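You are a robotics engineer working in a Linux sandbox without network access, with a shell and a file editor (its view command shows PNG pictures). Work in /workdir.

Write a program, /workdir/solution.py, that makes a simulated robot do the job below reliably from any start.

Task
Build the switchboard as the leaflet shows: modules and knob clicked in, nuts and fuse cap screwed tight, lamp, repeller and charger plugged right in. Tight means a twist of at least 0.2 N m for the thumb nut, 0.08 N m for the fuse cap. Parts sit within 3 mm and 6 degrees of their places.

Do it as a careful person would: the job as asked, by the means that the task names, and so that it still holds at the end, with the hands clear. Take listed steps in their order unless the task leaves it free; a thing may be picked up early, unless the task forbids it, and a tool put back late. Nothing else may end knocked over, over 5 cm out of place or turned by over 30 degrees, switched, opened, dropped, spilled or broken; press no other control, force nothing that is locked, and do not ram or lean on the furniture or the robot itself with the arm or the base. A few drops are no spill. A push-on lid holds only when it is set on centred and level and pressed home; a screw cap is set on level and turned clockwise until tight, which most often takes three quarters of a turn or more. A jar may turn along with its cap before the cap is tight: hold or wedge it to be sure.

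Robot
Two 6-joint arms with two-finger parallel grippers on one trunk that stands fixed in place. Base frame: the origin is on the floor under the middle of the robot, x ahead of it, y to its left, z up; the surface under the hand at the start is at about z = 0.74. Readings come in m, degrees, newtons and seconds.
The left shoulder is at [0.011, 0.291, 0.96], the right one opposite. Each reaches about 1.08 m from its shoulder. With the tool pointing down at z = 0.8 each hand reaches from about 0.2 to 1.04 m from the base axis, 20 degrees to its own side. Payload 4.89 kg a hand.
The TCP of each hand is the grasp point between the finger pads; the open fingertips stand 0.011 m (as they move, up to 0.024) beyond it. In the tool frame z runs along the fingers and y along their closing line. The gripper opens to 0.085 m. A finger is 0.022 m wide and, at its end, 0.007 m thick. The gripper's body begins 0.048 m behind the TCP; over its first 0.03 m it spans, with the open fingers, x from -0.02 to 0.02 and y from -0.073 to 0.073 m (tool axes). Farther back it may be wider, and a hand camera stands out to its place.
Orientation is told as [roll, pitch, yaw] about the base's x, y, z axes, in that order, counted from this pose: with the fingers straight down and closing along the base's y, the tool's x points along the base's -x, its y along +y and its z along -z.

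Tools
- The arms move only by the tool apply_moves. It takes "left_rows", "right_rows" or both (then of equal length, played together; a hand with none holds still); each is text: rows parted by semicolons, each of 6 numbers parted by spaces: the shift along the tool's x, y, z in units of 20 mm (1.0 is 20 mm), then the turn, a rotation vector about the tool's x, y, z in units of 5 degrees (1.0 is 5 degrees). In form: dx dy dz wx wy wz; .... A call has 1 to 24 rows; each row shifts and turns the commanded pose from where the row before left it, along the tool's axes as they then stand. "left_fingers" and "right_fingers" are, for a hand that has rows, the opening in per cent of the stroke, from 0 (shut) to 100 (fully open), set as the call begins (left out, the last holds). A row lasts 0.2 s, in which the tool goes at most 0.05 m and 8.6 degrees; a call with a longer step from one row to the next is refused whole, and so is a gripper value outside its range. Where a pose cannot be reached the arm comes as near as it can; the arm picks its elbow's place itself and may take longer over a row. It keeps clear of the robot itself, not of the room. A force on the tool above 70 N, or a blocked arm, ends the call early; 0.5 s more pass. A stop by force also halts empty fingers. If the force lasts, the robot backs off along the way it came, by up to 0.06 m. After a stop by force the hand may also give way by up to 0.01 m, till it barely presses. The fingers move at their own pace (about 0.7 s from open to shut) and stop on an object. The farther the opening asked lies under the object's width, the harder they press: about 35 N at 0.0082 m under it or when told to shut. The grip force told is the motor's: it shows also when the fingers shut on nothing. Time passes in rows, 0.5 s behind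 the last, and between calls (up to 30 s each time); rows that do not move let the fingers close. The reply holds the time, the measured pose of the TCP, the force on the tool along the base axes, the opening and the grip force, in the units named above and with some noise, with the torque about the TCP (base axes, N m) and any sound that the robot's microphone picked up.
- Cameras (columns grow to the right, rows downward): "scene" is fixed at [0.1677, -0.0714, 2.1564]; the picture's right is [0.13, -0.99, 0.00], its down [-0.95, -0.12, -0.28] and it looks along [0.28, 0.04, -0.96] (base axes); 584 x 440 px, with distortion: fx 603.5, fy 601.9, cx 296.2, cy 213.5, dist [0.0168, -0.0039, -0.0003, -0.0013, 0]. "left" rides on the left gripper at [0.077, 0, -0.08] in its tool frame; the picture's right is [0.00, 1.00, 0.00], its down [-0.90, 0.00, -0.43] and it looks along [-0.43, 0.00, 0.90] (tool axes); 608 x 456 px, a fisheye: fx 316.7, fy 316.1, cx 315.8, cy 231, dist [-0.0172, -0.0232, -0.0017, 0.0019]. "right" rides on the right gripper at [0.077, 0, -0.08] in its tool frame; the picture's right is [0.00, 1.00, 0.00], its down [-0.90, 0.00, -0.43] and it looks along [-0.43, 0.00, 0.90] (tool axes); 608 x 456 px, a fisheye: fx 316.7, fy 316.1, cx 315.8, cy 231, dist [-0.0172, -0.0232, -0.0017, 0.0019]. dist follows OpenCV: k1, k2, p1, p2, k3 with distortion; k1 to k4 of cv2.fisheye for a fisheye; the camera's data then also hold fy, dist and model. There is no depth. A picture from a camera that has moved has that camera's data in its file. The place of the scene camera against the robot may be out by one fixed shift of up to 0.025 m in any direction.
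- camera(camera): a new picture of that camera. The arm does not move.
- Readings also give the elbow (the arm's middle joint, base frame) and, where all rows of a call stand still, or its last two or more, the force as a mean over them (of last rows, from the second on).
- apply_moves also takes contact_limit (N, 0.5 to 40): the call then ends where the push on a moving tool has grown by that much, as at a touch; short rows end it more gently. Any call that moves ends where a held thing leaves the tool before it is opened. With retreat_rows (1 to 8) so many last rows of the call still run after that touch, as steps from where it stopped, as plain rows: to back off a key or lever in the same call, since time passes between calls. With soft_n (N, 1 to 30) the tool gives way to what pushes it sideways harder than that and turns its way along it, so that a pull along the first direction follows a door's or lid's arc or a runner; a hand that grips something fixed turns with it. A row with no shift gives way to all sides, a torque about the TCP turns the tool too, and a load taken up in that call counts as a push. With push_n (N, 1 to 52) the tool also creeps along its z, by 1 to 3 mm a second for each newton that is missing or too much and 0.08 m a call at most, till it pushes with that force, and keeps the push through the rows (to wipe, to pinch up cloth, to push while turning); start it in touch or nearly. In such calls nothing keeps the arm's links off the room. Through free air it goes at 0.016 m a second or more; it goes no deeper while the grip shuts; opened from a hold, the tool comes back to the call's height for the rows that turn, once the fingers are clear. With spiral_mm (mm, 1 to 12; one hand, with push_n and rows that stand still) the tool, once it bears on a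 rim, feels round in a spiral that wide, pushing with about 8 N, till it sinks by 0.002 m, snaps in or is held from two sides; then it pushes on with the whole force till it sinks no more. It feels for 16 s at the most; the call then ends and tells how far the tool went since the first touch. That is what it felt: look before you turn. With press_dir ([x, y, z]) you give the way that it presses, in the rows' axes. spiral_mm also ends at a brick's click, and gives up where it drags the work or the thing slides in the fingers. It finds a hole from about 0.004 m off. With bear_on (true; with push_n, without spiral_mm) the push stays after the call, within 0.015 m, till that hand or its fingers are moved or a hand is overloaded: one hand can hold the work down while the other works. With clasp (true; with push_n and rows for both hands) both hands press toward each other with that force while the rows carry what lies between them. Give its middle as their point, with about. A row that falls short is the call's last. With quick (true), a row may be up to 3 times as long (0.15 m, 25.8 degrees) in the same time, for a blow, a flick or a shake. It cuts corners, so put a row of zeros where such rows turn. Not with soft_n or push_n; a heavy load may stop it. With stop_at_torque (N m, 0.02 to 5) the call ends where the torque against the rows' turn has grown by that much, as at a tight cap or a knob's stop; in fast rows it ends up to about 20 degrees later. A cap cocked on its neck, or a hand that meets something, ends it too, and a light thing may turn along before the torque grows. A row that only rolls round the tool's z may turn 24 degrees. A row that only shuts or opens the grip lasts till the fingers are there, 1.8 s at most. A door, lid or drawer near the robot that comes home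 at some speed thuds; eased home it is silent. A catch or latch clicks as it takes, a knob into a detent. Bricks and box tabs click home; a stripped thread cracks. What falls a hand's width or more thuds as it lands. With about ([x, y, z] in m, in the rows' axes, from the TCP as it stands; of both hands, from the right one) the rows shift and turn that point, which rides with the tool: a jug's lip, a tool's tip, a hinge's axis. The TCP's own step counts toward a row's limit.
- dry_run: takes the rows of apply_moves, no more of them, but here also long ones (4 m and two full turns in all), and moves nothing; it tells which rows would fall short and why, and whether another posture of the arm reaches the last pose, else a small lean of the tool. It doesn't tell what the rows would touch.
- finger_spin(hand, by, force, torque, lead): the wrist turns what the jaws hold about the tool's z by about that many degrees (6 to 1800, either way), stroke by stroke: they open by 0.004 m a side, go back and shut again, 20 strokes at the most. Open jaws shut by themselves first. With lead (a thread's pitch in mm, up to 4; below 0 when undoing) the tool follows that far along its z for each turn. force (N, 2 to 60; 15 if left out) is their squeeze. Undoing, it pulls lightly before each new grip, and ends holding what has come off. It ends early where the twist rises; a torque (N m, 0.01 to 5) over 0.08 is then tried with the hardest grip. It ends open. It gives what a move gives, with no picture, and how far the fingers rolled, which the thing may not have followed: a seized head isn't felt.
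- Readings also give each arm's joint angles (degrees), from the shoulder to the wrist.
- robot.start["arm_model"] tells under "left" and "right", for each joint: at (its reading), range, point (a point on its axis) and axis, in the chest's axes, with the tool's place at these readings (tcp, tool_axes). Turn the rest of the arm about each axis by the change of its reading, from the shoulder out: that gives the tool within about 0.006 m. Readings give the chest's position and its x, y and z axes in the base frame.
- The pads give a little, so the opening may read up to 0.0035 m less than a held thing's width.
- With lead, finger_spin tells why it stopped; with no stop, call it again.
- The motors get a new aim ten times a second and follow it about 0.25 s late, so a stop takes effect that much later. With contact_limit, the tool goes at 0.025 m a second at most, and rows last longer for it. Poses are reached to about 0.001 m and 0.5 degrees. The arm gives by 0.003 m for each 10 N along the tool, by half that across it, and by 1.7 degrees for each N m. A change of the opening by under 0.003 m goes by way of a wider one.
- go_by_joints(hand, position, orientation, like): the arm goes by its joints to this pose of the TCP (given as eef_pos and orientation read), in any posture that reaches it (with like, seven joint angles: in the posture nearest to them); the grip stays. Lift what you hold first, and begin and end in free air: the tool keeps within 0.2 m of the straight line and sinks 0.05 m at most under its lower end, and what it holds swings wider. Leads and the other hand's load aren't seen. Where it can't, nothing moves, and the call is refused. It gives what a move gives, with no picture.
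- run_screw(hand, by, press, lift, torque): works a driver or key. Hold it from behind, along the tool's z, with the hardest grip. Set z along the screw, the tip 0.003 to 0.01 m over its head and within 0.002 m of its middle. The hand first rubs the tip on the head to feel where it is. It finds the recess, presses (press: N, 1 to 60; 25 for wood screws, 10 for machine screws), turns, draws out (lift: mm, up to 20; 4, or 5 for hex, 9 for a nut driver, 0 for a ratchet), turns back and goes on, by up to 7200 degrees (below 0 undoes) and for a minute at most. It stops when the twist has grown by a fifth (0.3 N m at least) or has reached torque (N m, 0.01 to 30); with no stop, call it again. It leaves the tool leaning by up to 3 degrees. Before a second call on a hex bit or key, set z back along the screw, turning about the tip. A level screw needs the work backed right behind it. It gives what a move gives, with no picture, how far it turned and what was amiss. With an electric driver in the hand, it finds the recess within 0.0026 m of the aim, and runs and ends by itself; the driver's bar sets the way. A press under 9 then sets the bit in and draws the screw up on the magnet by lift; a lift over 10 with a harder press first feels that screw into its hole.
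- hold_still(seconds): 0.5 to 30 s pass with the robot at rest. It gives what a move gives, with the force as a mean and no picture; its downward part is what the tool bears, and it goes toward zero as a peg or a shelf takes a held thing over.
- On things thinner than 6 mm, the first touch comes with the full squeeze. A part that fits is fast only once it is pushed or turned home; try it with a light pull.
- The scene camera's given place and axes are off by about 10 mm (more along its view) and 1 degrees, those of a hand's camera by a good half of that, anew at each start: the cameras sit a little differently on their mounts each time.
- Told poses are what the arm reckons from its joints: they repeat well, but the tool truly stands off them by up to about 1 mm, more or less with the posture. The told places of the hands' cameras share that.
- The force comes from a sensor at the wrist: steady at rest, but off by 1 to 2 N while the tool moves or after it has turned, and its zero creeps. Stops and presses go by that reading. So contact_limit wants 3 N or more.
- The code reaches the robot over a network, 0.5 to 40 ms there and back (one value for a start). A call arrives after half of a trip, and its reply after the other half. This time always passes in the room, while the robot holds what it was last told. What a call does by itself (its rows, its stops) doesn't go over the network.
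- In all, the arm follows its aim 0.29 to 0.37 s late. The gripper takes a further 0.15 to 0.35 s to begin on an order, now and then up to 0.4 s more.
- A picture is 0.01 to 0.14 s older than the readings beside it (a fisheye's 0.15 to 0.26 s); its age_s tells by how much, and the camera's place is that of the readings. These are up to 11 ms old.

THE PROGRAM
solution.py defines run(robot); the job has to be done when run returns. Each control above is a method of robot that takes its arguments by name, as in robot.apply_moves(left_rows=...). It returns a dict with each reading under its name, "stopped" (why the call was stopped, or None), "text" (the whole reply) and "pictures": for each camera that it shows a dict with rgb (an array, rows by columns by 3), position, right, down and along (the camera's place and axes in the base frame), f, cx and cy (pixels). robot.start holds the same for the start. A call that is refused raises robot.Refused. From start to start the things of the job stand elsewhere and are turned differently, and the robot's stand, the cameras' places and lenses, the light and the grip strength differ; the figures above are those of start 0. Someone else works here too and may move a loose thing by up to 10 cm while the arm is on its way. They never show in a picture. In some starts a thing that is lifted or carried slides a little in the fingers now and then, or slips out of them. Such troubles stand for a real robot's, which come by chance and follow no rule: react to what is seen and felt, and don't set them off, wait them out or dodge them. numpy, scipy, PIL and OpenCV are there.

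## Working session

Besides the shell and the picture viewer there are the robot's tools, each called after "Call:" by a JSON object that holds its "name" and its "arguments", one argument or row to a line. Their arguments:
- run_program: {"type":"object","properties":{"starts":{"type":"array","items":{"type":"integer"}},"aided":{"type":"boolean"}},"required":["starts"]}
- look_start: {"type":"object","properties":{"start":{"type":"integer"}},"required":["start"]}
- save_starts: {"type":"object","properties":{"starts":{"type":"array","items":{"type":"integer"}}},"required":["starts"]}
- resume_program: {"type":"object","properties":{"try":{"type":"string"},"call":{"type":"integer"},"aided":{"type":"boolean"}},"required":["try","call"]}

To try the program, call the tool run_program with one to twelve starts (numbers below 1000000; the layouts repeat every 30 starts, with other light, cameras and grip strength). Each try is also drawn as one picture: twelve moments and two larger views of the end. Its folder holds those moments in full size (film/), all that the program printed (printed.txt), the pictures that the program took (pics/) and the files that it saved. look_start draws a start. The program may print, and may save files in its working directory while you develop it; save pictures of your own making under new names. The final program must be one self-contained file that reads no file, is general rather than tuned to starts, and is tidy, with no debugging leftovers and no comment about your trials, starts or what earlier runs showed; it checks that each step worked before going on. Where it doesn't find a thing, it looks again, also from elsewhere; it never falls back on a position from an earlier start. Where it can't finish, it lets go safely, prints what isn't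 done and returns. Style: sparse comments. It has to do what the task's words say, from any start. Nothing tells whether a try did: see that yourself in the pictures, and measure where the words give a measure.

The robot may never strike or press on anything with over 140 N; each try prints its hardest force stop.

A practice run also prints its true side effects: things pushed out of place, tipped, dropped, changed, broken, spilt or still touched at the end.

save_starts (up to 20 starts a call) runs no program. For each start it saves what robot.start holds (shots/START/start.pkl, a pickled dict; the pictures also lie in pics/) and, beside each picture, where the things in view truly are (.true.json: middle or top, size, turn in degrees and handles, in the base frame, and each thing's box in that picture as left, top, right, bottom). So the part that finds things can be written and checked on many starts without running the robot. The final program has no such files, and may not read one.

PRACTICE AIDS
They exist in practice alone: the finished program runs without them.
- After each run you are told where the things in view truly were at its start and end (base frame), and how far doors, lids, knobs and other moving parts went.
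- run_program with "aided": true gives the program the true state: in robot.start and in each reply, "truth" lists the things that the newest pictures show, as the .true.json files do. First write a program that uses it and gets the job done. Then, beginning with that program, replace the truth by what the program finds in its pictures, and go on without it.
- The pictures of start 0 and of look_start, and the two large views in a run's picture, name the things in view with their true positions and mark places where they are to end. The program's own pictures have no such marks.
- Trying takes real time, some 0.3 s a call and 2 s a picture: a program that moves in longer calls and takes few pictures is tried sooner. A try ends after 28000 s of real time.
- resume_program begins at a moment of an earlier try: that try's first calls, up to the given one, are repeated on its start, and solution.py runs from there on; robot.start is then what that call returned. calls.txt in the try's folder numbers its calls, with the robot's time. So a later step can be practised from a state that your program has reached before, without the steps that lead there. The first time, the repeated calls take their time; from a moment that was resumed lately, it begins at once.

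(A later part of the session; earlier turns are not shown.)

```bash
cd /workdir && cat src/a_geom.py src/b_things.py
```

```text
"""Builds the switchboard of the leaflet with two arms and their hand cameras."""
import collections
import contextlib
import copy
import functools
import itertools
import re

import cv2
import numpy as np
from scipy import ndimage
from scipy.spatial import ConvexHull
from scipy.spatial.transform import Rotation

MM = 1e-3
EX, EY, EZ = np.eye(3)


class Trouble(Exception):
    """A step did not work out."""


# ---------------------------------------------------------------- poses

def pose(R=None, p=(0, 0, 0)):
    T = np.eye(4)
    if R is not None:
        T[:3, :3] = R
    T[:3, 3] = p
    return T


def shift(x=0.0, y=0.0, z=0.0):
    return pose(p=(x, y, z))


def up(T, mm):
    return shift(z=mm * MM) @ T


def rotation(vector):
    return cv2.Rodrigues(np.asarray(vector, float))[0]


def turn(axis, degrees):
    return pose(rotation(np.radians(degrees) * np.asarray(axis, float)))


def rotvec(R):
    return Rotation.from_matrix(R[:3, :3]).as_rotvec()


def inverse(T):
    return pose(T[:3, :3].T, -T[:3, :3].T @ T[:3, 3])


def apply(T, points):
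    return np.asarray(points) @ T[:3, :3].T + T[:3, 3]


def norm(v):
    return np.linalg.norm(v, axis=-1)


def unit(v):
    return v / (norm(v)[..., None] + 1e-12)


def wrap(degrees, period=360):
    return (degrees + period / 2) % period - period / 2


def heading(v):
    return np.degrees(np.arctan2(v[1], v[0]))


def angle(a, b):
    return np.degrees(np.arccos(np.clip(unit(a) @ unit(b), -1, 1)))


def gap(A, B):
    """Distance (m) and angle (degrees) between two poses."""
    return norm(A[:3, 3] - B[:3, 3]), np.degrees(norm(rotvec(inverse(A) @ B)))


def about(point, T):
    return shift(*point) @ T @ shift(*-np.asarray(point))


def blend(A, B, share):
    R = A[:3, :3] @ rotation(share * rotvec(inverse(A) @ B))
    return pose(R, A[:3, 3] + share * (B[:3, 3] - A[:3, 3]))


# ---------------------------------------------------------------- shapes

COLOURS = ('bench', 'wood', 'white', 'cream', 'dark', 'grey', 'red', 'green', 'blue', 'sky',
           'yellow', 'brass', 'orange', 'any')
BENCH, WOOD, WHITE, CREAM, DARK, GREY, RED, GREEN, BLUE, SKY, YELLOW, BRASS, ORANGE, ANY = range(len(COLOURS))
NOTHING = -1


class Solid:
    """A convex piece of one colour, given by its corners in mm. A faint one has no edges to go by."""

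    def __init__(self, corners, colour, crease=40, pitch=1.5, faint=False):
        self.colour, self.faint = colour, faint
        hull = ConvexHull(np.asarray(corners, float) * MM)
        self.corners = hull.points[hull.vertices]
        self.planes = np.unique(hull.equations.round(7) + 0.0, axis=0)
        self.low, self.high = self.corners.min(0), self.corners.max(0)
        self.centre = (self.low + self.high) / 2
        self.radius = norm(self.corners - self.centre).max()
        self.triangles = hull.points[hull.simplices]
        self.normals = hull.equations[:, :3]
        rows = []
        for i, (simplex, neighbours) in enumerate(zip(hull.simplices, hull.neighbors)):
            for k, j in enumerate(neighbours):
                bend = self.normals[i] @ self.normals[j]
                if j < i or bend > 0.99999:
                    continue
                a, b = hull.points[np.delete(simplex, k)]
                length = norm(b - a)
                count = max(1, round(length / (pitch * MM)))
                rest = [*(b - a) / length, *self.normals[i], *self.normals[j],
                        bend < np.cos(np.radians(crease)), length / count]
                rows += [[*a + (b - a) * (n + 0.5) / count, *rest] for n in range(count)]
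        self.edges = np.array(rows)

    def cast(self, origin, rays):
        """Where rays from one origin enter the solid, and through which face."""
        height = self.planes[:, :3] @ origin + self.planes[:, 3]
        rate = rays @ self.planes[:, :3].T + 1e-15
        t = -height / rate
        entering = np.where(rate < 0, t, -np.inf)
        face = entering.argmax(1)
        near = entering.max(1)
        far = np.where(rate > 0, t, np.inf).min(1)
        return np.where((near < far) & (near > 0), near, np.inf), self.planes[face, :3]

    def distance(self, points):
        return (points @ self.planes[:, :3].T + self.planes[:, 3]).max(-1)


def box(size_x, size_y, z0, z1, colour, x=0.0, y=0.0, **style):
    return Solid(list(itertools.product((x - size_x / 2, x + size_x / 2),
                                        (y - size_y / 2, y + size_y / 2), (z0, z1))), colour, **style)


def lathe(profile, colour, x=0.0, y=0.0, sides=24, **style):
    a = np.arange(sides) * 2 * np.pi / sides
    return Solid([(x + r * c, y + r * s, z) for r, z in profile
                  for c, s in zip(np.cos(a), np.sin(a))], colour, **style)


def rod(diameter, z0, z1, colour, x=0.0, y=0.0):
    return lathe([(diameter / 2, z0), (diameter / 2, z1)], colour, x, y, 32 if diameter > 12 else 16)


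def soft_box(size_x, size_y, z0, z1, radius, colour, **style):
    ball = unit(np.array([v for v in itertools.product((0, 1), repeat=3) if any(v)], float)) * radius
    inner = np.array([size_x, size_y, z1 - z0]) / 2 - radius
    return Solid([(inner + v) * signs + (0, 0, (z0 + z1) / 2) for v in ball
                  for signs in itertools.product((-1, 1), repeat=3)], colour, crease=90, **style)


class Shape:
    """A rigid thing made of solids."""

    def __init__(self, solids):
        self.solids = solids
        self.colours = np.array([s.colour for s in solids] + [NOTHING])
        self.edges = np.concatenate([s.edges for s in solids if not s.faint])
        self.owner = np.concatenate([np.full(len(s.edges), i) for i, s in enumerate(solids) if not s.faint])
        self.corners = np.concatenate([s.corners for s in solids])
        self.centre = (self.corners.min(0) + self.corners.max(0)) / 2
        self.radius = norm(self.corners - self.centre).max()

    def near(self, point, radius):
        """The same shape with only the edges that lie round a point."""
        part = copy.copy(self)
        keep = norm(self.edges[:, :3] - point) < radius
        part.edges, part.owner = self.edges[keep], self.owner[keep]
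        return part

    def cast(self, origin, rays):
        """The depth, the solid's index (-1 for none) and the face normal that each ray meets first."""
        depth = np.full(len(rays), np.inf)
        which = np.full(len(rays), -1)
        normal = np.zeros((len(rays), 3))
        for i, solid in enumerate(self.solids):
            to = solid.centre - origin
            near = np.flatnonzero(to @ to - (rays @ to) ** 2 < solid.radius ** 2)
            if len(near):
                t, n = solid.cast(origin, rays[near])
                first = t < depth[near]
                hit = near[first]
                depth[hit], which[hit], normal[hit] = t[first], i, n[first]
        return depth, which, normal

    def outline(self, eye, spread=0.003):
        """The edge samples seen from eye: their indices, the way across them and the colours beside them."""
        e = self.edges
        sight = eye - e[:, :3]
        front_a = np.einsum('ij,ij->i', sight, e[:, 6:9]) > 0
        front_b = np.einsum('ij,ij->i', sight, e[:, 9:12]) > 0
        index = np.flatnonzero((front_a != front_b) | (front_a & (e[:, 12] > 0)))
        reach = norm(sight[index])
        rays = -sight[index] / reach[:, None]
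        across = np.cross(rays, e[index, 3:6])
        oblique = norm(across) > 0.3
        across = unit(across)
        fan = rays + np.array([0, -spread, spread])[:, None, None] * across
        depth, which, normal = (h.reshape(3, len(index), *h.shape[1:]) for h in self.cast(eye, fan.reshape(-1, 3)))
        depth, colour = np.minimum(depth, 9), self.colours[which]
        spots = eye + depth[..., None] * fan
        step = np.abs(np.einsum('ij,ij->i', spots[1] - spots[2], normal[1])) > 0.6 * MM
        differs = (colour[1] != colour[2]) | (np.einsum('ij,ij->i', normal[1], normal[2]) < 0.7) | step
        clear = (which == self.owner[index]) | (depth > reach - np.array([[0.3], [5], [5]]) * MM)
        keep = oblique & differs & clear.all(0)
        return index[keep], across[keep], colour[1:, keep].T

    def skin(self, pitch):
        """Points all over the surface, and their colours."""
        points, colours = [], []
        for solid in self.solids:
            counts = np.ceil((solid.high - solid.low) / pitch).astype(int) + 1
            grid = np.stack(np.meshgrid(*map(np.linspace, solid.low, solid.high, counts)), -1).reshape(-1, 3)
            depth = solid.distance(grid)
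            points.append(grid[(depth < 1e-6) & (depth > -0.9 * pitch)])
            colours.append(np.full(len(points[-1]), solid.colour))
        return np.concatenate(points), np.concatenate(colours)

    def distance(self, points):
        return np.min([s.distance(points) for s in self.solids], 0)


# ---------------------------------------------------------------- the things of the job (mm)

BENCH_Z = 0.74
STUD_X, STUD_TOP, RIM = 90, 74, 54
GRID_THICK, COVER_THICK, TRAY_THICK = 5, 6, 8
NECK, FACE = 22, 32.5
PIN_X, PIN_LENGTH = 9.5, 17
SIDES = (-1, 1)


def finger_tip(opening):
    """How far the fingertips stand beyond the TCP."""
    return np.sqrt(57.5 ** 2 - (opening / 2 - 5.7) ** 2) - 33.1


@functools.cache
def gripper(opening):
    g, tip = opening / 2, finger_tip(opening)

    def link(side, *joints):
        return Solid([(sx * half, side * (y + r * np.cos(a)), z + r * np.sin(a)) for half, y, z, r in joints
                      for sx in SIDES for a in np.arange(8) * np.pi / 4], DARK, pitch=8)

    solids = [Solid([(sx * x, s * (g + y), tip - z) for sx in SIDES for y in (0, 7)
                     for x, z in ((8, 0), (10.1, 0.9), (11, 3), (11, 37.5))], DARK, crease=80) for s in SIDES]
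    for s in SIDES:
        solids += [box(15, 6.5, tip - 40, tip - 7, DARK, y=s * (g + 10.25)),
                   link(s, (14, g + 7.5, tip - 44.5, 6.5), (17, 0.75 * g + 9, 0.75 * tip - 53, 6), (20, 13, -77, 6)),
                   link(s, (8, g + 7.5, tip - 44.5, 6), (8, g + 25.5, tip - 51, 5)),
                   link(s, (14, g + 25.5, tip - 51, 5.5), (15, 57 + 0.15 * g, -62 - 0.62 * g, 6))]
    solids += [link(1, (16, -18, -54, 6), (16, 18, -54, 6), (20, -37, -85, 6), (20, 37, -85, 6), (20, 0, -100, 6)),
               lathe([(38, -205), (38, -100)], DARK, sides=12, pitch=20),
               box(27, 36, -120, -83, DARK, x=-43.5, pitch=10),
               Solid([(x, s * 15, z) for x, z in ((62, -95), (88, -82), (100, -104), (37, -126), (37, -115))
                      for s in SIDES], DARK, pitch=10)]
    return Shape(solids)


def surface_box():
    solids = [soft_box(244, 176, 0, 18, 4, WOOD, pitch=4), box(208, 130, 18, 21, CREAM, pitch=4),
              box(90, 14, 18, 18.5, CREAM, y=-76, pitch=4), box(13, 15, 27, 40, DARK, x=-60, y=72.5, pitch=8)]
    for s in SIDES:
        solids += [box(208, 4, 21, RIM, CREAM, y=s * 63, pitch=4), box(4, 122, 21, RIM, CREAM, x=s * 102, pitch=4),
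                   rod(18, 21, RIM, CREAM, x=s * STUD_X), rod(5.6, RIM, STUD_TOP, BRASS, x=s * STUD_X)]
        solids += [box(148, 4, 21, 30, ORANGE, y=s * y, pitch=6) for y in (24, 42)]
    return solids


def frame(z0, z1, inner, outer, length, colour, **style):
    solids = [box(2 * length, 2 * inner, z0, z1, colour, pitch=3, **style)]
    for s in SIDES:
        solids += [box(2 * length, 65 - outer, z0, z1, colour, y=s * (65 + outer) / 2, pitch=3, **style),
                   box(104 - length, 130, z0, z1, colour, x=s * (104 + length) / 2, pitch=3, **style)]
    return solids


def stud_holes(z):
    return [rod(6.7, z, z + 0.05, ANY, x=s * STUD_X) for s in SIDES]


def module_grid():
    walls = [(x, s * 33) for x in (-24, 0, 24) for s in SIDES] + [(-48, -33)]
    solids = stud_holes(GRID_THICK)
    for z0, z1, colour in ((GRID_THICK - 0.1, GRID_THICK, GREY), (0, GRID_THICK - 0.1, ANY)):
        solids += frame(z0, z1, 13.45, 52.6, 71.1, colour, faint=colour == ANY)
        solids += [box(2, 39.2, z0, z1, colour, x, y, pitch=3, faint=colour == ANY) for x, y in walls]
    return solids


def cover_plate():
    return [*frame(0, COVER_THICK, 8.7, 57, 72.4, CREAM), *stud_holes(COVER_THICK),
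            box(79, 7.6, COVER_THICK, 21.3, CREAM)]


def module(width, colour, *rest):
    return [box(width - 2, 38, 0, NECK, DARK), box(width, 46, NECK, FACE, colour), *rest]


def socket(colour):
    return module(47, colour, *(rod(9, FACE, FACE + 0.2, ANY, x=s * PIN_X) for s in SIDES))


def rocker():
    return [Solid([(sx * 8.75, s * y, z) for sx in SIDES for y, z in ((0, FACE), (0, 35.2), (17.9, 36.7), (17.9, FACE))],
                  WHITE) for s in SIDES]


def plug(*body):
    return [*body, *(lathe([(1.8, 0), (1.8, 1.5 - PIN_LENGTH), (1, -PIN_LENGTH)], ANY, s * PIN_X, sides=12, crease=80)
                     for s in SIDES)]


def bulb():
    return lathe([(16.1 * np.cos(a), 32 + 23.5 * np.sin(a)) for a in np.radians(np.arange(-31, 90, 14.5))],
                 YELLOW, crease=90)


class Kind:
    """A sort of thing.

    period is the turn about its z after which it is the same (0 if round), and twin a turn after which it
    only looks much the same. block is where the fingers take it: its size in x and y, its foot and its top,
    and the height for the fingertips when it is fitted.
    """

    def __init__(self, name, colour, solids, period=180, block=None, twin=None, leans=(90,)):
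        self.name, self.colour, self.shape = name, colour, Shape(solids)
        self.period, self.block, self.twin = period, block, twin
        self.large = self.shape.radius > 0.1
        self.cell = np.clip(self.shape.radius / 14, 1.5 * MM, 9 * MM)
        self.skin, self.skin_colours = self.shape.skin(0.65 * self.cell)
        rests = [(np.eye(4), period)]
        if not self.large:
            rests += [(turn(EX, lean), 360) for lean in leans] + [(turn(EX, 180), period)]
            rests += [(turn(EY, 90), 360)] * bool(period)
        self.rests = [np.array([turn(EZ, yaw) @ T @ shift(*-self.shape.centre)
                                for yaw in range(0, max(turns, 1), 5 if self.large else 15)]) for T, turns in rests]

    def alike(self, T):
        return [T @ turn(EZ, yaw) for yaw in range(0, 360, self.period or 30)]


class Thing:
    """seat is its pose on the box once it is fitted."""

    def __init__(self, kind, T):
        self.kind, self.shape, self.pose = kind, kind.shape, T
        self.seat = np.eye(4) if kind is BOX else None

    @property
    def centre(self):
        return apply(self.pose, self.shape.centre)

    @property
    def foot(self):
        return apply(self.pose, self.shape.corners)[:, 2].min()

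    @property
    def tilt(self):
        return angle(self.pose[:3, 2], EZ)

    def square_up(self):
        """Takes out a slight tilt, and the turn of a round thing about its axis."""
        R = self.pose[:3, :3]
        if self.kind is FUSE and R[2, 2] < -0.3:
            R = R * (-1, 1, -1)
        plumb = max(np.r_[R.T, -R.T], key=lambda axis: axis[2])
        if angle(plumb, EZ) < (0.7 if self.kind.large else 5):
            R = rotation(np.cross(plumb, EZ)) @ R
        if not self.kind.period:
            y = unit(np.cross(R[:, 2], EX if abs(R[2, 2]) > 0.999 else EZ))
            R = np.array([np.cross(y, R[:, 2]), y, R[:, 2]]).T
        self.pose = pose(R, self.centre) @ shift(*-self.shape.centre)


def overturned(z):
    return about(z * MM * EZ, turn(EY, 180))


WIDE, NARROW = (47, 46, NECK, FACE, NECK + 2), (23, 46, NECK, FACE, NECK + 2)
BOX = Kind('box', CREAM, surface_box(), 360, twin=turn(EZ, 180))
GRID = Kind('grid', GREY, module_grid(), 360, twin=turn(EZ, 180))
COVER = Kind('cover', CREAM, cover_plate())
WHITE_SOCKET = Kind('white socket', WHITE, socket(WHITE), 180, WIDE)
RED_SOCKET = Kind('red socket', RED, socket(RED), 180, WIDE)
BLACK_SOCKET = Kind('black socket', DARK, socket(DARK), 180, WIDE)
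SWITCH = Kind('switch', WHITE, module(23, WHITE, *rocker()), 180, NARROW)
FUSE_MODULE = Kind('fuse module', WHITE, module(23, WHITE, rod(15.8, FACE, 44, DARK), rod(7.4, 44, 44.05, ANY)),
                   180, NARROW)
PILOT = Kind('pilot light', WHITE, module(23, WHITE, box(14, 26, FACE, 33.6, ORANGE)), 180, NARROW)
DIMMER = Kind('dimmer', WHITE, module(23, WHITE, rod(19.5, FACE, 33.7, BLUE), rod(5.8, 33.7, 46, ANY)), 180, NARROW)
NUT = Kind('thumb nut', BRASS, [rod(24.8, 4.5, 13.7, BRASS), rod(14, 0, 4.5, BRASS), rod(5.5, 13.7, 13.75, ANY),
                                rod(5.5, -0.05, 0, ANY)], 0, (25, 25, 4.5, 13.7, 7), overturned(9.1), (48, 90))
FUSE = Kind('fuse', ANY, [rod(6.3, 0, 25, ANY)], 0, (6.3, 6.3, 0, 25, 16))
KNOB = Kind('knob', BLUE, [rod(20.5, 0, 15.5, BLUE), rod(7, -0.05, 0, ANY)], 0, (20.5, 20.5, 0, 15.5, 4),
            overturned(7.75))
CAP = Kind('fuse cap', DARK, [lathe([(11.2, 0), (11.2, 23.7), (9.9, 25)], DARK, sides=32), rod(17, -0.05, 0, ANY)],
           0, (22.5, 22.5, 0, 24, 12), overturned(12.5))
LAMP = Kind('lamp', YELLOW, plug(soft_box(40, 34, 0, 20, 4, WHITE), bulb()), 180, (40, 34, 0, 20, 4))
REPELLER = Kind('repeller', GREEN, plug(soft_box(42, 40, 0, 30, 6.5, GREEN), box(32, 20, 29, 31.6, SKY)),
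                180, (42, 40, 0, 30, 6))
CHARGER = Kind('charger', DARK, plug(soft_box(38, 25, 0, 44, 4.5, DARK)), 180, (38, 25, 0, 44, 15))
TRAY = Kind('parts tray', WOOD, [
    box(320, 270, 0, 8, WOOD, pitch=5), box(16, 16, 8, 17, WOOD, -120, -115), box(8, 8, 17, 17.1, ANY, -120, -115),
    *(box(14, 33, 8, 24.5, WOOD, 123, y) for y in (-85, 0, 85)),
    *(box(6, 25, 24.5, 24.6, ANY, 123, y) for y in (-85, 0, 85))], 360)
LEAFLET = Kind('leaflet', WHITE, [Solid([(x, s * 210, z) for x, z in ((-75, 0), (-75, 6), (74, 264), (90, 0))
                                         for s in SIDES], WHITE, pitch=6)], 360)
PLUGS = CHARGER, REPELLER, LAMP

# The leaflet's steps: the part, its seat on the box, how far above that it first touches, and what it sits on.
Step = collections.namedtuple('Step', 'kind x y z entry host')
MODULE_Z = RIM + GRID_THICK - NECK
STEPS = [
    Step(GRID, 0, 0, RIM, STUD_TOP - RIM, BOX),
    *(Step(kind, x, y, MODULE_Z, NECK, GRID) for kind, x, y in (
        (WHITE_SOCKET, -48, 33), (RED_SOCKET, 48, 33), (BLACK_SOCKET, 48, -33),
        (SWITCH, -12, 33), (SWITCH, 12, 33), (SWITCH, 12, -33),
        (FUSE_MODULE, -60, -33), (PILOT, -36, -33), (DIMMER, -12, -33))),
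    Step(COVER, 0, 0, RIM + GRID_THICK, STUD_TOP - RIM - GRID_THICK, BOX),
    *(Step(NUT, s * STUD_X, 0, RIM + GRID_THICK + COVER_THICK, 9, BOX) for s in SIDES),
    Step(FUSE, -60, -33, MODULE_Z + 33, 11, FUSE_MODULE),
    Step(KNOB, -12, -33, MODULE_Z + 34, 12, DIMMER),
    Step(CAP, -60, -33, MODULE_Z + 37.5, 20, FUSE_MODULE),
    *(Step(kind, x, y, MODULE_Z + FACE, PIN_LENGTH, host) for kind, x, y, host in (
        (CHARGER, 48, -33, BLACK_SOCKET), (REPELLER, 48, 33, RED_SOCKET), (LAMP, -48, 33, WHITE_SOCKET))),
]


def seat_of(step):
    return shift(step.x * MM, step.y * MM, step.z * MM)


def on_bench(T):
    return shift(*T[:2, 3], BENCH_Z) @ turn(EZ, heading(T[:3, 0]))
```

```bash
cd /workdir && cat src/e_plan.py src/f_look.py
```

```text
# ---------------------------------------------------------------- room to move

@functools.cache
def hand_balls(width, slack):
    """Balls (x, y, z, radius) that fill the hand as it opens from width by slack a side, with some to spare."""
    balls = []
    for opening in {width, min(width + 2 * slack, STROKE), min(width + 3.4 * slack, STROKE)}:
        for i, solid in enumerate(gripper(opening).solids[:None if opening == width else 10]):
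            pitch, radius = (3.5, 0.4) if i in (0, 1, 2, 6) else (7, 2.5) if i < 11 else (11, 5)
            points = np.r_[Shape([solid]).skin(pitch * MM)[0], solid.corners]
            points[:, 0] *= 1 + 0.5 * slack * MM / np.abs(points[:, 0]).max()
            balls.append(np.c_[points, np.full(len(points), radius * MM)])
    return np.concatenate(balls)


def moved(T, balls):
    return np.c_[apply(T, balls[:, :3]), balls[:, 3]]


def lean_cost(T):
    return (np.degrees(np.arccos(np.clip(-T[..., 2, 2], -1, 1))) / 55) ** 2 + (T[..., 2, 1] / 0.4) ** 2


def roll_cost(posture):
    return (posture[0] / 250) ** 2


LYING = [turn(axis, side * 90) for axis in (EY, EX) for side in SIDES]
Plan = collections.namedtuple('Plan', 'cost grasp slack place leaving_slack')


class Grasp:
    """A tool pose in a thing's own frame, with the fingertips depth mm beyond the origin of T."""

    def __init__(self, T, depth, width, cost):
        self.width, self.cost = width, cost
        self.pose = T @ shift(z=(depth - finger_tip(width)) * MM)


@functools.cache
def grasps(kind, to_fit):
    """The ways to take a thing; to_fit leaves those that also do for fitting it."""
    if kind is GRID:
        return [Grasp(tool_at((x * MM, y * MM, 0), yaw + half), 1, width, cost) for half in (0, 180)
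                for x, y, yaw, width, cost in ((0, 27, 90, 50, 0.0), (39, 0, 0, 27, 0.3), (48, 0, 0, 27, 0.4))]
    if kind is COVER:
        return [Grasp(tool_at(12.5 * MM * EZ, yaw), 0, 8, 0) for yaw in (0, 180)]
    size_x, size_y, z0, z1, tips = kind.block
    found = [Grasp(tool_at(tips * MM * EZ, yaw), 0, size_x if yaw % 180 else size_y, 0)
             for yaw in range(0, 360, 90 if kind.period else 15)]
    if to_fit and kind in (NUT, CAP):
        return found
    most = 180 if not to_fit else 60 if kind in (FUSE, *PLUGS) else 20
    middle = shift(z=(z0 + z1) / 2 * MM)
    for yaw in range(0, 360, 90 if kind.period else 30):
        length, width = (size_y, size_x) if yaw % 180 else (size_x, size_y)
        found += pinches(middle @ turn(EZ, yaw), length * bool(kind.period), width, z1 - z0,
                         most if kind.period or yaw % 180 == 0 else 20, to_fit)
    if not to_fit and kind in (KNOB, CAP, *PLUGS):
        length = round(np.ptp(kind.shape.corners[:, 2]) / MM)
        for side in SIDES:
            found += pinches(shift(*kind.shape.centre) @ turn(EX, 90 * side), 6, length, 6, 180, False, 0.8)
    return found


def pinches(middle, length, width, height, most, to_fit, cost=0.0):
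    """Leaning grasps on two faces of this length and height. Those that sway only do for shifting a thing."""
    face = plane(np.linspace(-length, length, 9) / 2, np.linspace(-height, height, 9) / 2, 0).reshape(-1, 3)[:, [0, 2, 1]]
    offsets = (0, length / 4, -length / 4) if length > 30 and not to_fit else (0,)
    rises = (0, 8) if height > 20 else (0,)
    for lean, offset, rise in itertools.product(range(-most, min(most + 1, 180), 10), offsets, rises):
        on_pad = apply(inverse(tool_at((offset, 0, rise), 0, lean)), face)
        T = middle @ tool_at((offset * MM, 0, rise * MM), 0, lean)
        for depth in (10, 7, 4, 1.5, -1, -5)[:6 - to_fit]:
            share = np.mean((np.abs(on_pad[:, 0]) < 11) & (on_pad[:, 2] < depth))
            if share > 0.13:
                total = cost + 0.3 / share + (abs(offset) + rise) / 20
                yield Grasp(T, depth, width, total)
                for sway in (-14, -7, 7, 14) if not (to_fit or offset or rise) and 1 < depth < 10 else ():
                    yield Grasp(T @ turn(EX, sway), depth, width + 2, total + 0.3 + abs(sway) / 20)


@functools.lru_cache(1)
def joined(parts):
    return Kind('box', CREAM, [Solid(apply(np.frombuffer(seat).reshape(4, 4), s.corners) / MM, s.colour, pitch=4, faint=s.faint)
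                               for kind, seat in parts for s in kind.shape.solids], 360)


class Bench:
    """What is known to stand on the bench and round it."""

    def __init__(self):
        self.things = []
        self.low, self.high = np.array([0.2, -0.7]), np.array([1.1, 0.6])

    def but(self, *things):
        return [t for t in self.things if t not in things]

    def the(self, kind):
        return next((t for t in self.things if t.kind is kind), None)

    def loose(self):
        return [t for t in self.things if t.seat is None and t.kind not in (TRAY, LEAFLET)]

    def assembly(self):
        """The box with all that is fitted, as one thing."""
        fitted = tuple((t.kind, t.seat.tobytes()) for t in self.things if t.seat is not None)
        return Thing(joined(fitted), self.the(BOX).pose)

    def move_box(self, T):
        for thing in self.things:
            if thing.seat is not None:
                thing.pose = T @ thing.seat

    def clearance(self, balls, things, enough=0.03):
        """How far balls keep off the bench, the things, and the walls behind its far and right edges."""
        points, radii = balls[:, :3], balls[:, 3]
        least = min(enough, (np.minimum.reduce([points[:, 2] - BENCH_Z, points[:, 1] - self.low[1] + 0.015,
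                                                self.high[0] + 0.015 - points[:, 0]]) - radii).min())
        low, high = points.min(0), points.max(0)
        for thing in things:
            if least > -2 * MM and norm(thing.centre.clip(low, high) - thing.centre) < thing.shape.radius + radii.max() + least:
                local = apply(inverse(thing.pose), points)
                near = (np.maximum(thing.shape.corners.min(0) - local, local - thing.shape.corners.max(0)).max(1)
                        < radii + least)
                if near.any():
                    least = min(least, (thing.shape.distance(local[near]) - radii[near]).min())
        return least

    def strain(self, arm, T, balls, things, margin=0.0):
        """How awkward a tool pose is, or None where the arm can't take it."""
        posture = arm.posture(T)
        if not posture or abs(posture[0]) > 162:
            return None
        if any(self.clearance(b, things, margin + MM) <= margin for b in (posture[1], moved(T, balls))):
            return None
        return roll_cost(posture)

    def ways(self, arm, T, width, slacks, things, margin=0.0):
        """The strain and the widest slack with which the hand gets down to a pose."""
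        best = None
        for i, slack in reversed(list(enumerate(slacks))):
            balls = hand_balls(width, slack)
            strain = self.strain(arm, T, balls, things, margin)
            if strain is None or any(self.strain(arm, up(T, z), balls, things, margin) is None for z in (15, 40)):
                break
            best = strain + 0.25 * i ** 2, slack
        return best

    def best_place(self, arm, grasp, places, things):
        """The cost, the place and the slack with which a grasped thing is best let go."""
        tools = [place @ grasp.pose for place in places]
        options = sorted((lean_cost(T) + roll_cost(posture), i) for i, T in enumerate(tools)
                         if T[2, 2] < 0 and (posture := arm.posture(T)))
        best = (np.inf, None, None)
        for cost, i in options:
            if cost + 0.01 < best[0] and (way := self.ways(arm, tools[i], grasp.width, (3, 1.6), things)):
                best = min(best, (lean_cost(tools[i]) + way[0], places[i], way[1]), key=lambda b: b[0])
        return best

    def plans(self, arm, thing, starts, places, to_fit):
        """For each pose that a thing may start from, the best way to one of the places, or None."""
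        others, choices = self.but(thing), grasps(thing.kind, to_fit)
        leaving = functools.cache(lambda grasp: self.best_place(arm, grasp, places, others))
        poses = np.array([g.pose for g in choices])
        least = [g.cost for g in choices] + lean_cost(np.array(places)[:, None] @ poses).min(0)
        for start in starts:
            best, costs = Plan(6.0, *[None] * 4), least + lean_cost(start @ poses)
            for i in np.argsort(costs):
                grasp, T = choices[i], start @ poses[i]
                if costs[i] + 0.05 < best.cost and (way := self.ways(arm, T, grasp.width, (6, 4, 2.5, 1.5), others)):
                    cost, place, slack = leaving(grasp)
                    cost += grasp.cost + lean_cost(T) + way[0]
                    if cost < best.cost:
                        best = Plan(cost, grasp, way[1], place, slack)
            yield best if best.grasp else None

    def plan(self, arm, thing, places, to_fit):
        return next(self.plans(arm, thing, [thing.pose], places, to_fit)) if places else None

    def stops(self, arm, thing, rests):
        """Poses in which a thing can be set down on the freest flat spot before an arm."""
        others = self.but(thing)
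        handy = np.array([arm.base[0] + 0.55, 0.8 * arm.base[1], BENCH_Z])
        spots = on_ground(others, handy + plane(*[np.arange(-0.22, 0.23, 0.01)] * 2, 0).reshape(-1, 3))
        room = np.minimum(np.abs(beyond_tray(others, spots)) * 2, (spots[:, 1] - self.low[1]) / 2.5)
        for other in others:
            local = apply(inverse(other.pose), spots + 0.01 * EZ)
            for solid in other.shape.solids[other.kind is TRAY:]:
                room = np.minimum(room, solid.distance(local) * (0.6 if other.kind in (BOX, LEAFLET) else 1))
        spot = spots[(room.clip(0, 0.08) - 0.08 * norm(spots - handy)).argmax()]
        poses = [turn(EZ, yaw) @ rest @ shift(*-thing.shape.centre) for rest in rests for yaw in range(0, 360, 30)]
        return [shift(*spot - EZ * Thing(thing.kind, T).foot) @ T for T in poses]

    def detour(self, arm, thing, places):
        """A way to set a thing down so that it is easier to bring to one of the places."""
        lying = self.stops(arm, thing, LYING if thing.kind.period else LYING[:2])
        if thing.kind in (FUSE, *PLUGS):
            costs = np.array([p.cost if p else np.inf for p in self.plans(arm, thing, lying, places, True)])
            good = [T for T, cost in zip(lying, costs) if cost < costs.min() + 0.6]
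        else:
            good = self.stops(arm, thing, [np.eye(4)])
        return self.plan(arm, thing, good, False) or self.plan(arm, thing, lying, False)

    def refuge(self, arm):
        """A place and a slack for setting down what an arm holds, as it lies in the fingers."""
        thing, grasp = arm.held, Grasp(inverse(arm.hold), finger_tip(round(arm.width)), round(arm.width), 0)
        choices = [] if thing.kind.large else [LYING] if thing.kind in PLUGS else [[np.eye(4)], LYING]
        for rests in choices:
            _, place, slack = self.best_place(arm, grasp, self.stops(arm, thing, rests), self.but(thing))
            if slack:
                return place, slack
        return arm.taken_from, 3

    def route(self, arm, goal, opening):
        """Up, across and down, as low as is clear."""
        balls = hand_balls(round(max(arm.width, opening)), 0)
        if arm.held:
            skin = apply(arm.hold, arm.held.kind.skin[::3])
            balls = np.r_[balls, np.c_[skin, np.full(len(skin), 2 * MM)]]
        things = self.but(arm.held)
        middle = tool_at((arm.base[0] + 0.5, arm.base[1] * 0.7, BENCH_Z))
        for stops, height in itertools.product(([], [middle]), BENCH_Z + np.arange(0.09, 0.3, 0.03)):
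            high = [arm.drawn_in(shift(z=max(0, height - moved(T, balls)[:, 2].min())) @ T)
                    for T in (arm.aim, *stops, goal)]
            across = [arm.drawn_in(T) for a, b in zip(high, high[1:]) for T in arm.sweep(a, b, 0.03 if arm.held else 0.04)]
            if all((p := arm.posture(T)) and self.clearance(p[1], things) > 0
                   and self.clearance(moved(T, balls), things) > 0.01 for T in across):
                return arm.line(arm.aim, high[0], 0.025) + across + arm.line(high[-1], goal, 0.025)
        raise Trouble('no clear way for the arm')


# ---------------------------------------------------------------- looking round

class Lookout:
    """Takes the hand cameras round and keeps the knowledge of the bench up to date."""

    def __init__(self, robot):
        self.robot, self.bench = robot, Bench()
        self.left, self.right = Arm(robot, 'left'), Arm(robot, 'right')
        self.doubts, self.struck_out, self.phantoms = [], [], []
        self.box_in_doubt = False

    def go(self, arm, goal, opening=None):
        for _ in range(2):
            if not arm.send(self.bench.route(arm, goal, opening or 0) + [goal] * 2, opening):
                raise Trouble(arm.reply['stopped'])
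            arm.aim = arm.tool.copy()
            if gap(arm.tool, goal)[0] < 6 * MM:
                return
        raise Trouble('the arm fell short')

    def look_from(self, arm, T):
        self.go(arm, T, STROKE)
        return arm.look()

    def park(self, arm):
        self.go(arm, tool_at((0.4, 0.5 if arm is self.left else -0.34, 1.05)))

    def viewpoint(self, arm, point, yaws, distance):
        balls = hand_balls(round(STROKE), 0)
        for extra, yaw, dip in itertools.product((0, 0.02, 0.05, 0.09), yaws, (60, 48, 75, 38)):
            T = camera_on(point, distance + extra, yaw, dip)
            if (moved(T, balls)[:, 2].min() > BENCH_Z + 0.085
                    and self.bench.strain(arm, T, balls, self.bench.things, 0.012) is not None):
                return T, yaw
        raise Trouble('no place to look from')

    def viewpoints(self, arm, point, distance):
        ahead = heading(point - arm.base)
        first, yaw = self.viewpoint(arm, point, ahead + np.array([45, 0, 90, -30, -60]), distance)
        second, _ = self.viewpoint(arm, point, yaw + np.array([-90, -70, -120, 90, -45, 45]), distance)
        return first, second

    def look_at(self, arm, point, distance):
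        return [self.look_from(arm, T) for T in self.viewpoints(arm, point, distance)]

    def scan(self, arm, stations):
        views = [self.look_from(arm, camera_at((x, y, BENCH_Z + height), 0, dip)) for x, y, height, dip in stations]
        find_fingers(views)
        arm.white = bench_colour(views)
        return views

    def calibrate(self, arm, views):
        """Finds how the camera sits on the hand, from the box seen from three sides."""
        case = self.bench.the(BOX)
        ahead = heading(case.centre - arm.base)
        for yaws in ((-90, -60, -30), (0, -15, 15), (90, 60, 30)):
            views = [self.look_from(arm, self.viewpoint(arm, case.centre, ahead + np.array(yaws), 0.23)[0])] + views
        for reaches in ((12, 8, 5, 3), (3, 3)):
            case.pose, _ = fit(case.shape, on_bench(case.pose), views, (3, 3, 0.3, 0.1, 0.1, 2), reaches, mount=True)
            find_fingers(views)
            tell_from_twin(case, views, [])
        case.pose = on_bench(case.pose)

    def survey(self):
        bench, left, right = self.bench, self.left, self.right
        for step, height in ((0, 0.35), (0.08, 0.42), (-0.05, 0.3)):
            wide = self.scan(left, [(x + step, y - step, height, 78) for x, y in
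                                    ((0.62, 0), (0.62, 0.32), (0.4, 0.32), (0.4, 0))])
            bench.things = [find_leaflet(wide, [])]
            bench.things += find([BOX], wide, bench.things, bench.low, bench.high)
            if bench.the(BOX):
                break
        else:
            raise Trouble('the box is not to be found')
        self.calibrate(left, wide)
        self.park(left)
        near = self.scan(right, [(x, y, 0.29, 76 if x < 0.7 else 68) for x, y in
                                 ((0.36, -0.4), (0.55, -0.4), (0.74, -0.4), (0.74, -0.2), (0.55, -0.2), (0.36, -0.2))])
        bench.low, bench.high = bench_ends(wide + near, bench.low, bench.high)
        self.calibrate(right, near)
        self.park(right)
        for kinds, views in (([COVER, GRID], wide), ([TRAY], near), ([s.kind for s in STEPS if not s.kind.large], near)):
            bench.things += find(kinds, views, bench.things, bench.low, bench.high)

    def review(self, arm, point):
        """Looks round a point: strikes out what is gone from there and looks for what is missing."""
        bench, large = self.bench, arm is self.left
        views = self.look_at(arm, np.r_[point[:2], BENCH_Z], 0.36 if large else 0.29)
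        for thing in bench.loose():
            seen = best_views(views, thing.centre, 2)
            if thing.kind.large == large and len(seen) == 2 and norm((thing.centre - point)[:2]) < 0.15:
                if judge(thing, seen, bench.but(thing))[1] < 0.15:
                    bench.things.remove(thing)
        missing = collections.Counter(s.kind for s in STEPS if s.kind.large == large)
        low, high = np.maximum(bench.low, point[:2] - 0.2), np.minimum(bench.high, point[:2] + 0.2)
        for floor in (0, 0.062) if norm((bench.the(BOX).centre - point)[:2]) < 0.2 else (0,):
            wanted = missing - collections.Counter(t.kind for t in bench.things)
            bench.things += find(wanted.elements(), views, bench.things + self.phantoms, low, high, floor)

    def strike_out(self, thing):
        """Gives up a thing's place. What fails twice at one spot only looks like it from afar."""
        self.bench.things.remove(thing)
        self.doubts.append(thing.centre)
        again = any(norm(t.centre - thing.centre) < 0.01 for t in self.struck_out)
        (self.phantoms if again or thing.kind is FUSE else self.struck_out).append(thing)

    def study(self, arm, thing):
        """Looks closely at a thing from two sides. Gives the views, or None if it isn't there."""
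        others, spot = self.bench.but(thing), thing.centre
        try:
            stations = self.viewpoints(arm, spot, 0.24 if thing.kind.large else 0.19)
        except Trouble:
            return self.strike_out(thing)
        views = [self.look_from(arm, T) for T in stations]
        rivals = [refine(thing, views, others)]
        if not thing.kind.large and thing.kind is not FUSE:
            masks = {view: unexplained(view, others) for view in views}
            rivals += guesses([thing.kind], views, masks, others, spot, 0.015, thing.foot - BENCH_Z)
        best = max(filter(plausible, rivals), key=lambda t: t.merit, default=None)
        if not best:
            return self.strike_out(thing)
        thing.pose = best.pose
        if thing.kind in (KNOB, CAP) and 50 < thing.tilt < 130:
            for end in heading(thing.pose[:3, 2]) + np.array([0, 180]):
                with contextlib.suppress(Trouble):
                    views.append(self.look_from(arm, self.viewpoint(arm, thing.centre, (end, end - 35, end + 35), 0.19)[0]))
        tell_from_twin(thing, views, others)
        thing.square_up()
        return views

    def locate(self, arm, kind):
        """A loose thing of a kind, and close views of it."""
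        side = np.sign(arm.base[1])
        places = [self.bench.the(BOX).centre, *plane((0.6, 0.4, 0.8), side * np.array([0.25, 0.45, 0.05, -0.15]),
                                                     BENCH_Z).transpose(1, 0, 2).reshape(-1, 3)]
        for _ in range(30):
            thing = next((t for t in self.bench.loose() if t.kind is kind), None)
            if self.doubts or (places and not thing):
                with contextlib.suppress(Trouble):
                    self.review(arm, (self.doubts or places).pop(0))
            elif thing and (views := self.study(arm, thing)):
                return thing, views
        raise Trouble(f'the {kind.name} is not to be found')

    def sight_box(self, views, held=None):
        """Takes up the slight shifts of the box."""
        whole = self.bench.assembly()
        T, support = fit(whole.shape, whole.pose, views, (3, 3, 1, 0.01, 0.01, 1), (12, 8, 5, 3), [held] * bool(held))
        self.box_in_doubt = support < 0.35
        if self.box_in_doubt:
            raise Trouble('the box is not where it was')
        self.bench.move_box(T)

    def find_box(self, arm):
        bench, whole = self.bench, self.bench.assembly()
        views = self.look_at(arm, whole.centre, 0.38)
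        others = [t for t in bench.things if t.seat is None]
        for found in find([whole.kind], views, others, whole.centre[:2] - 0.2, whole.centre[:2] + 0.2):
            bench.move_box(on_bench(found.pose))
        self.sight_box(self.look_at(arm, bench.the(BOX).centre, 0.26))
```

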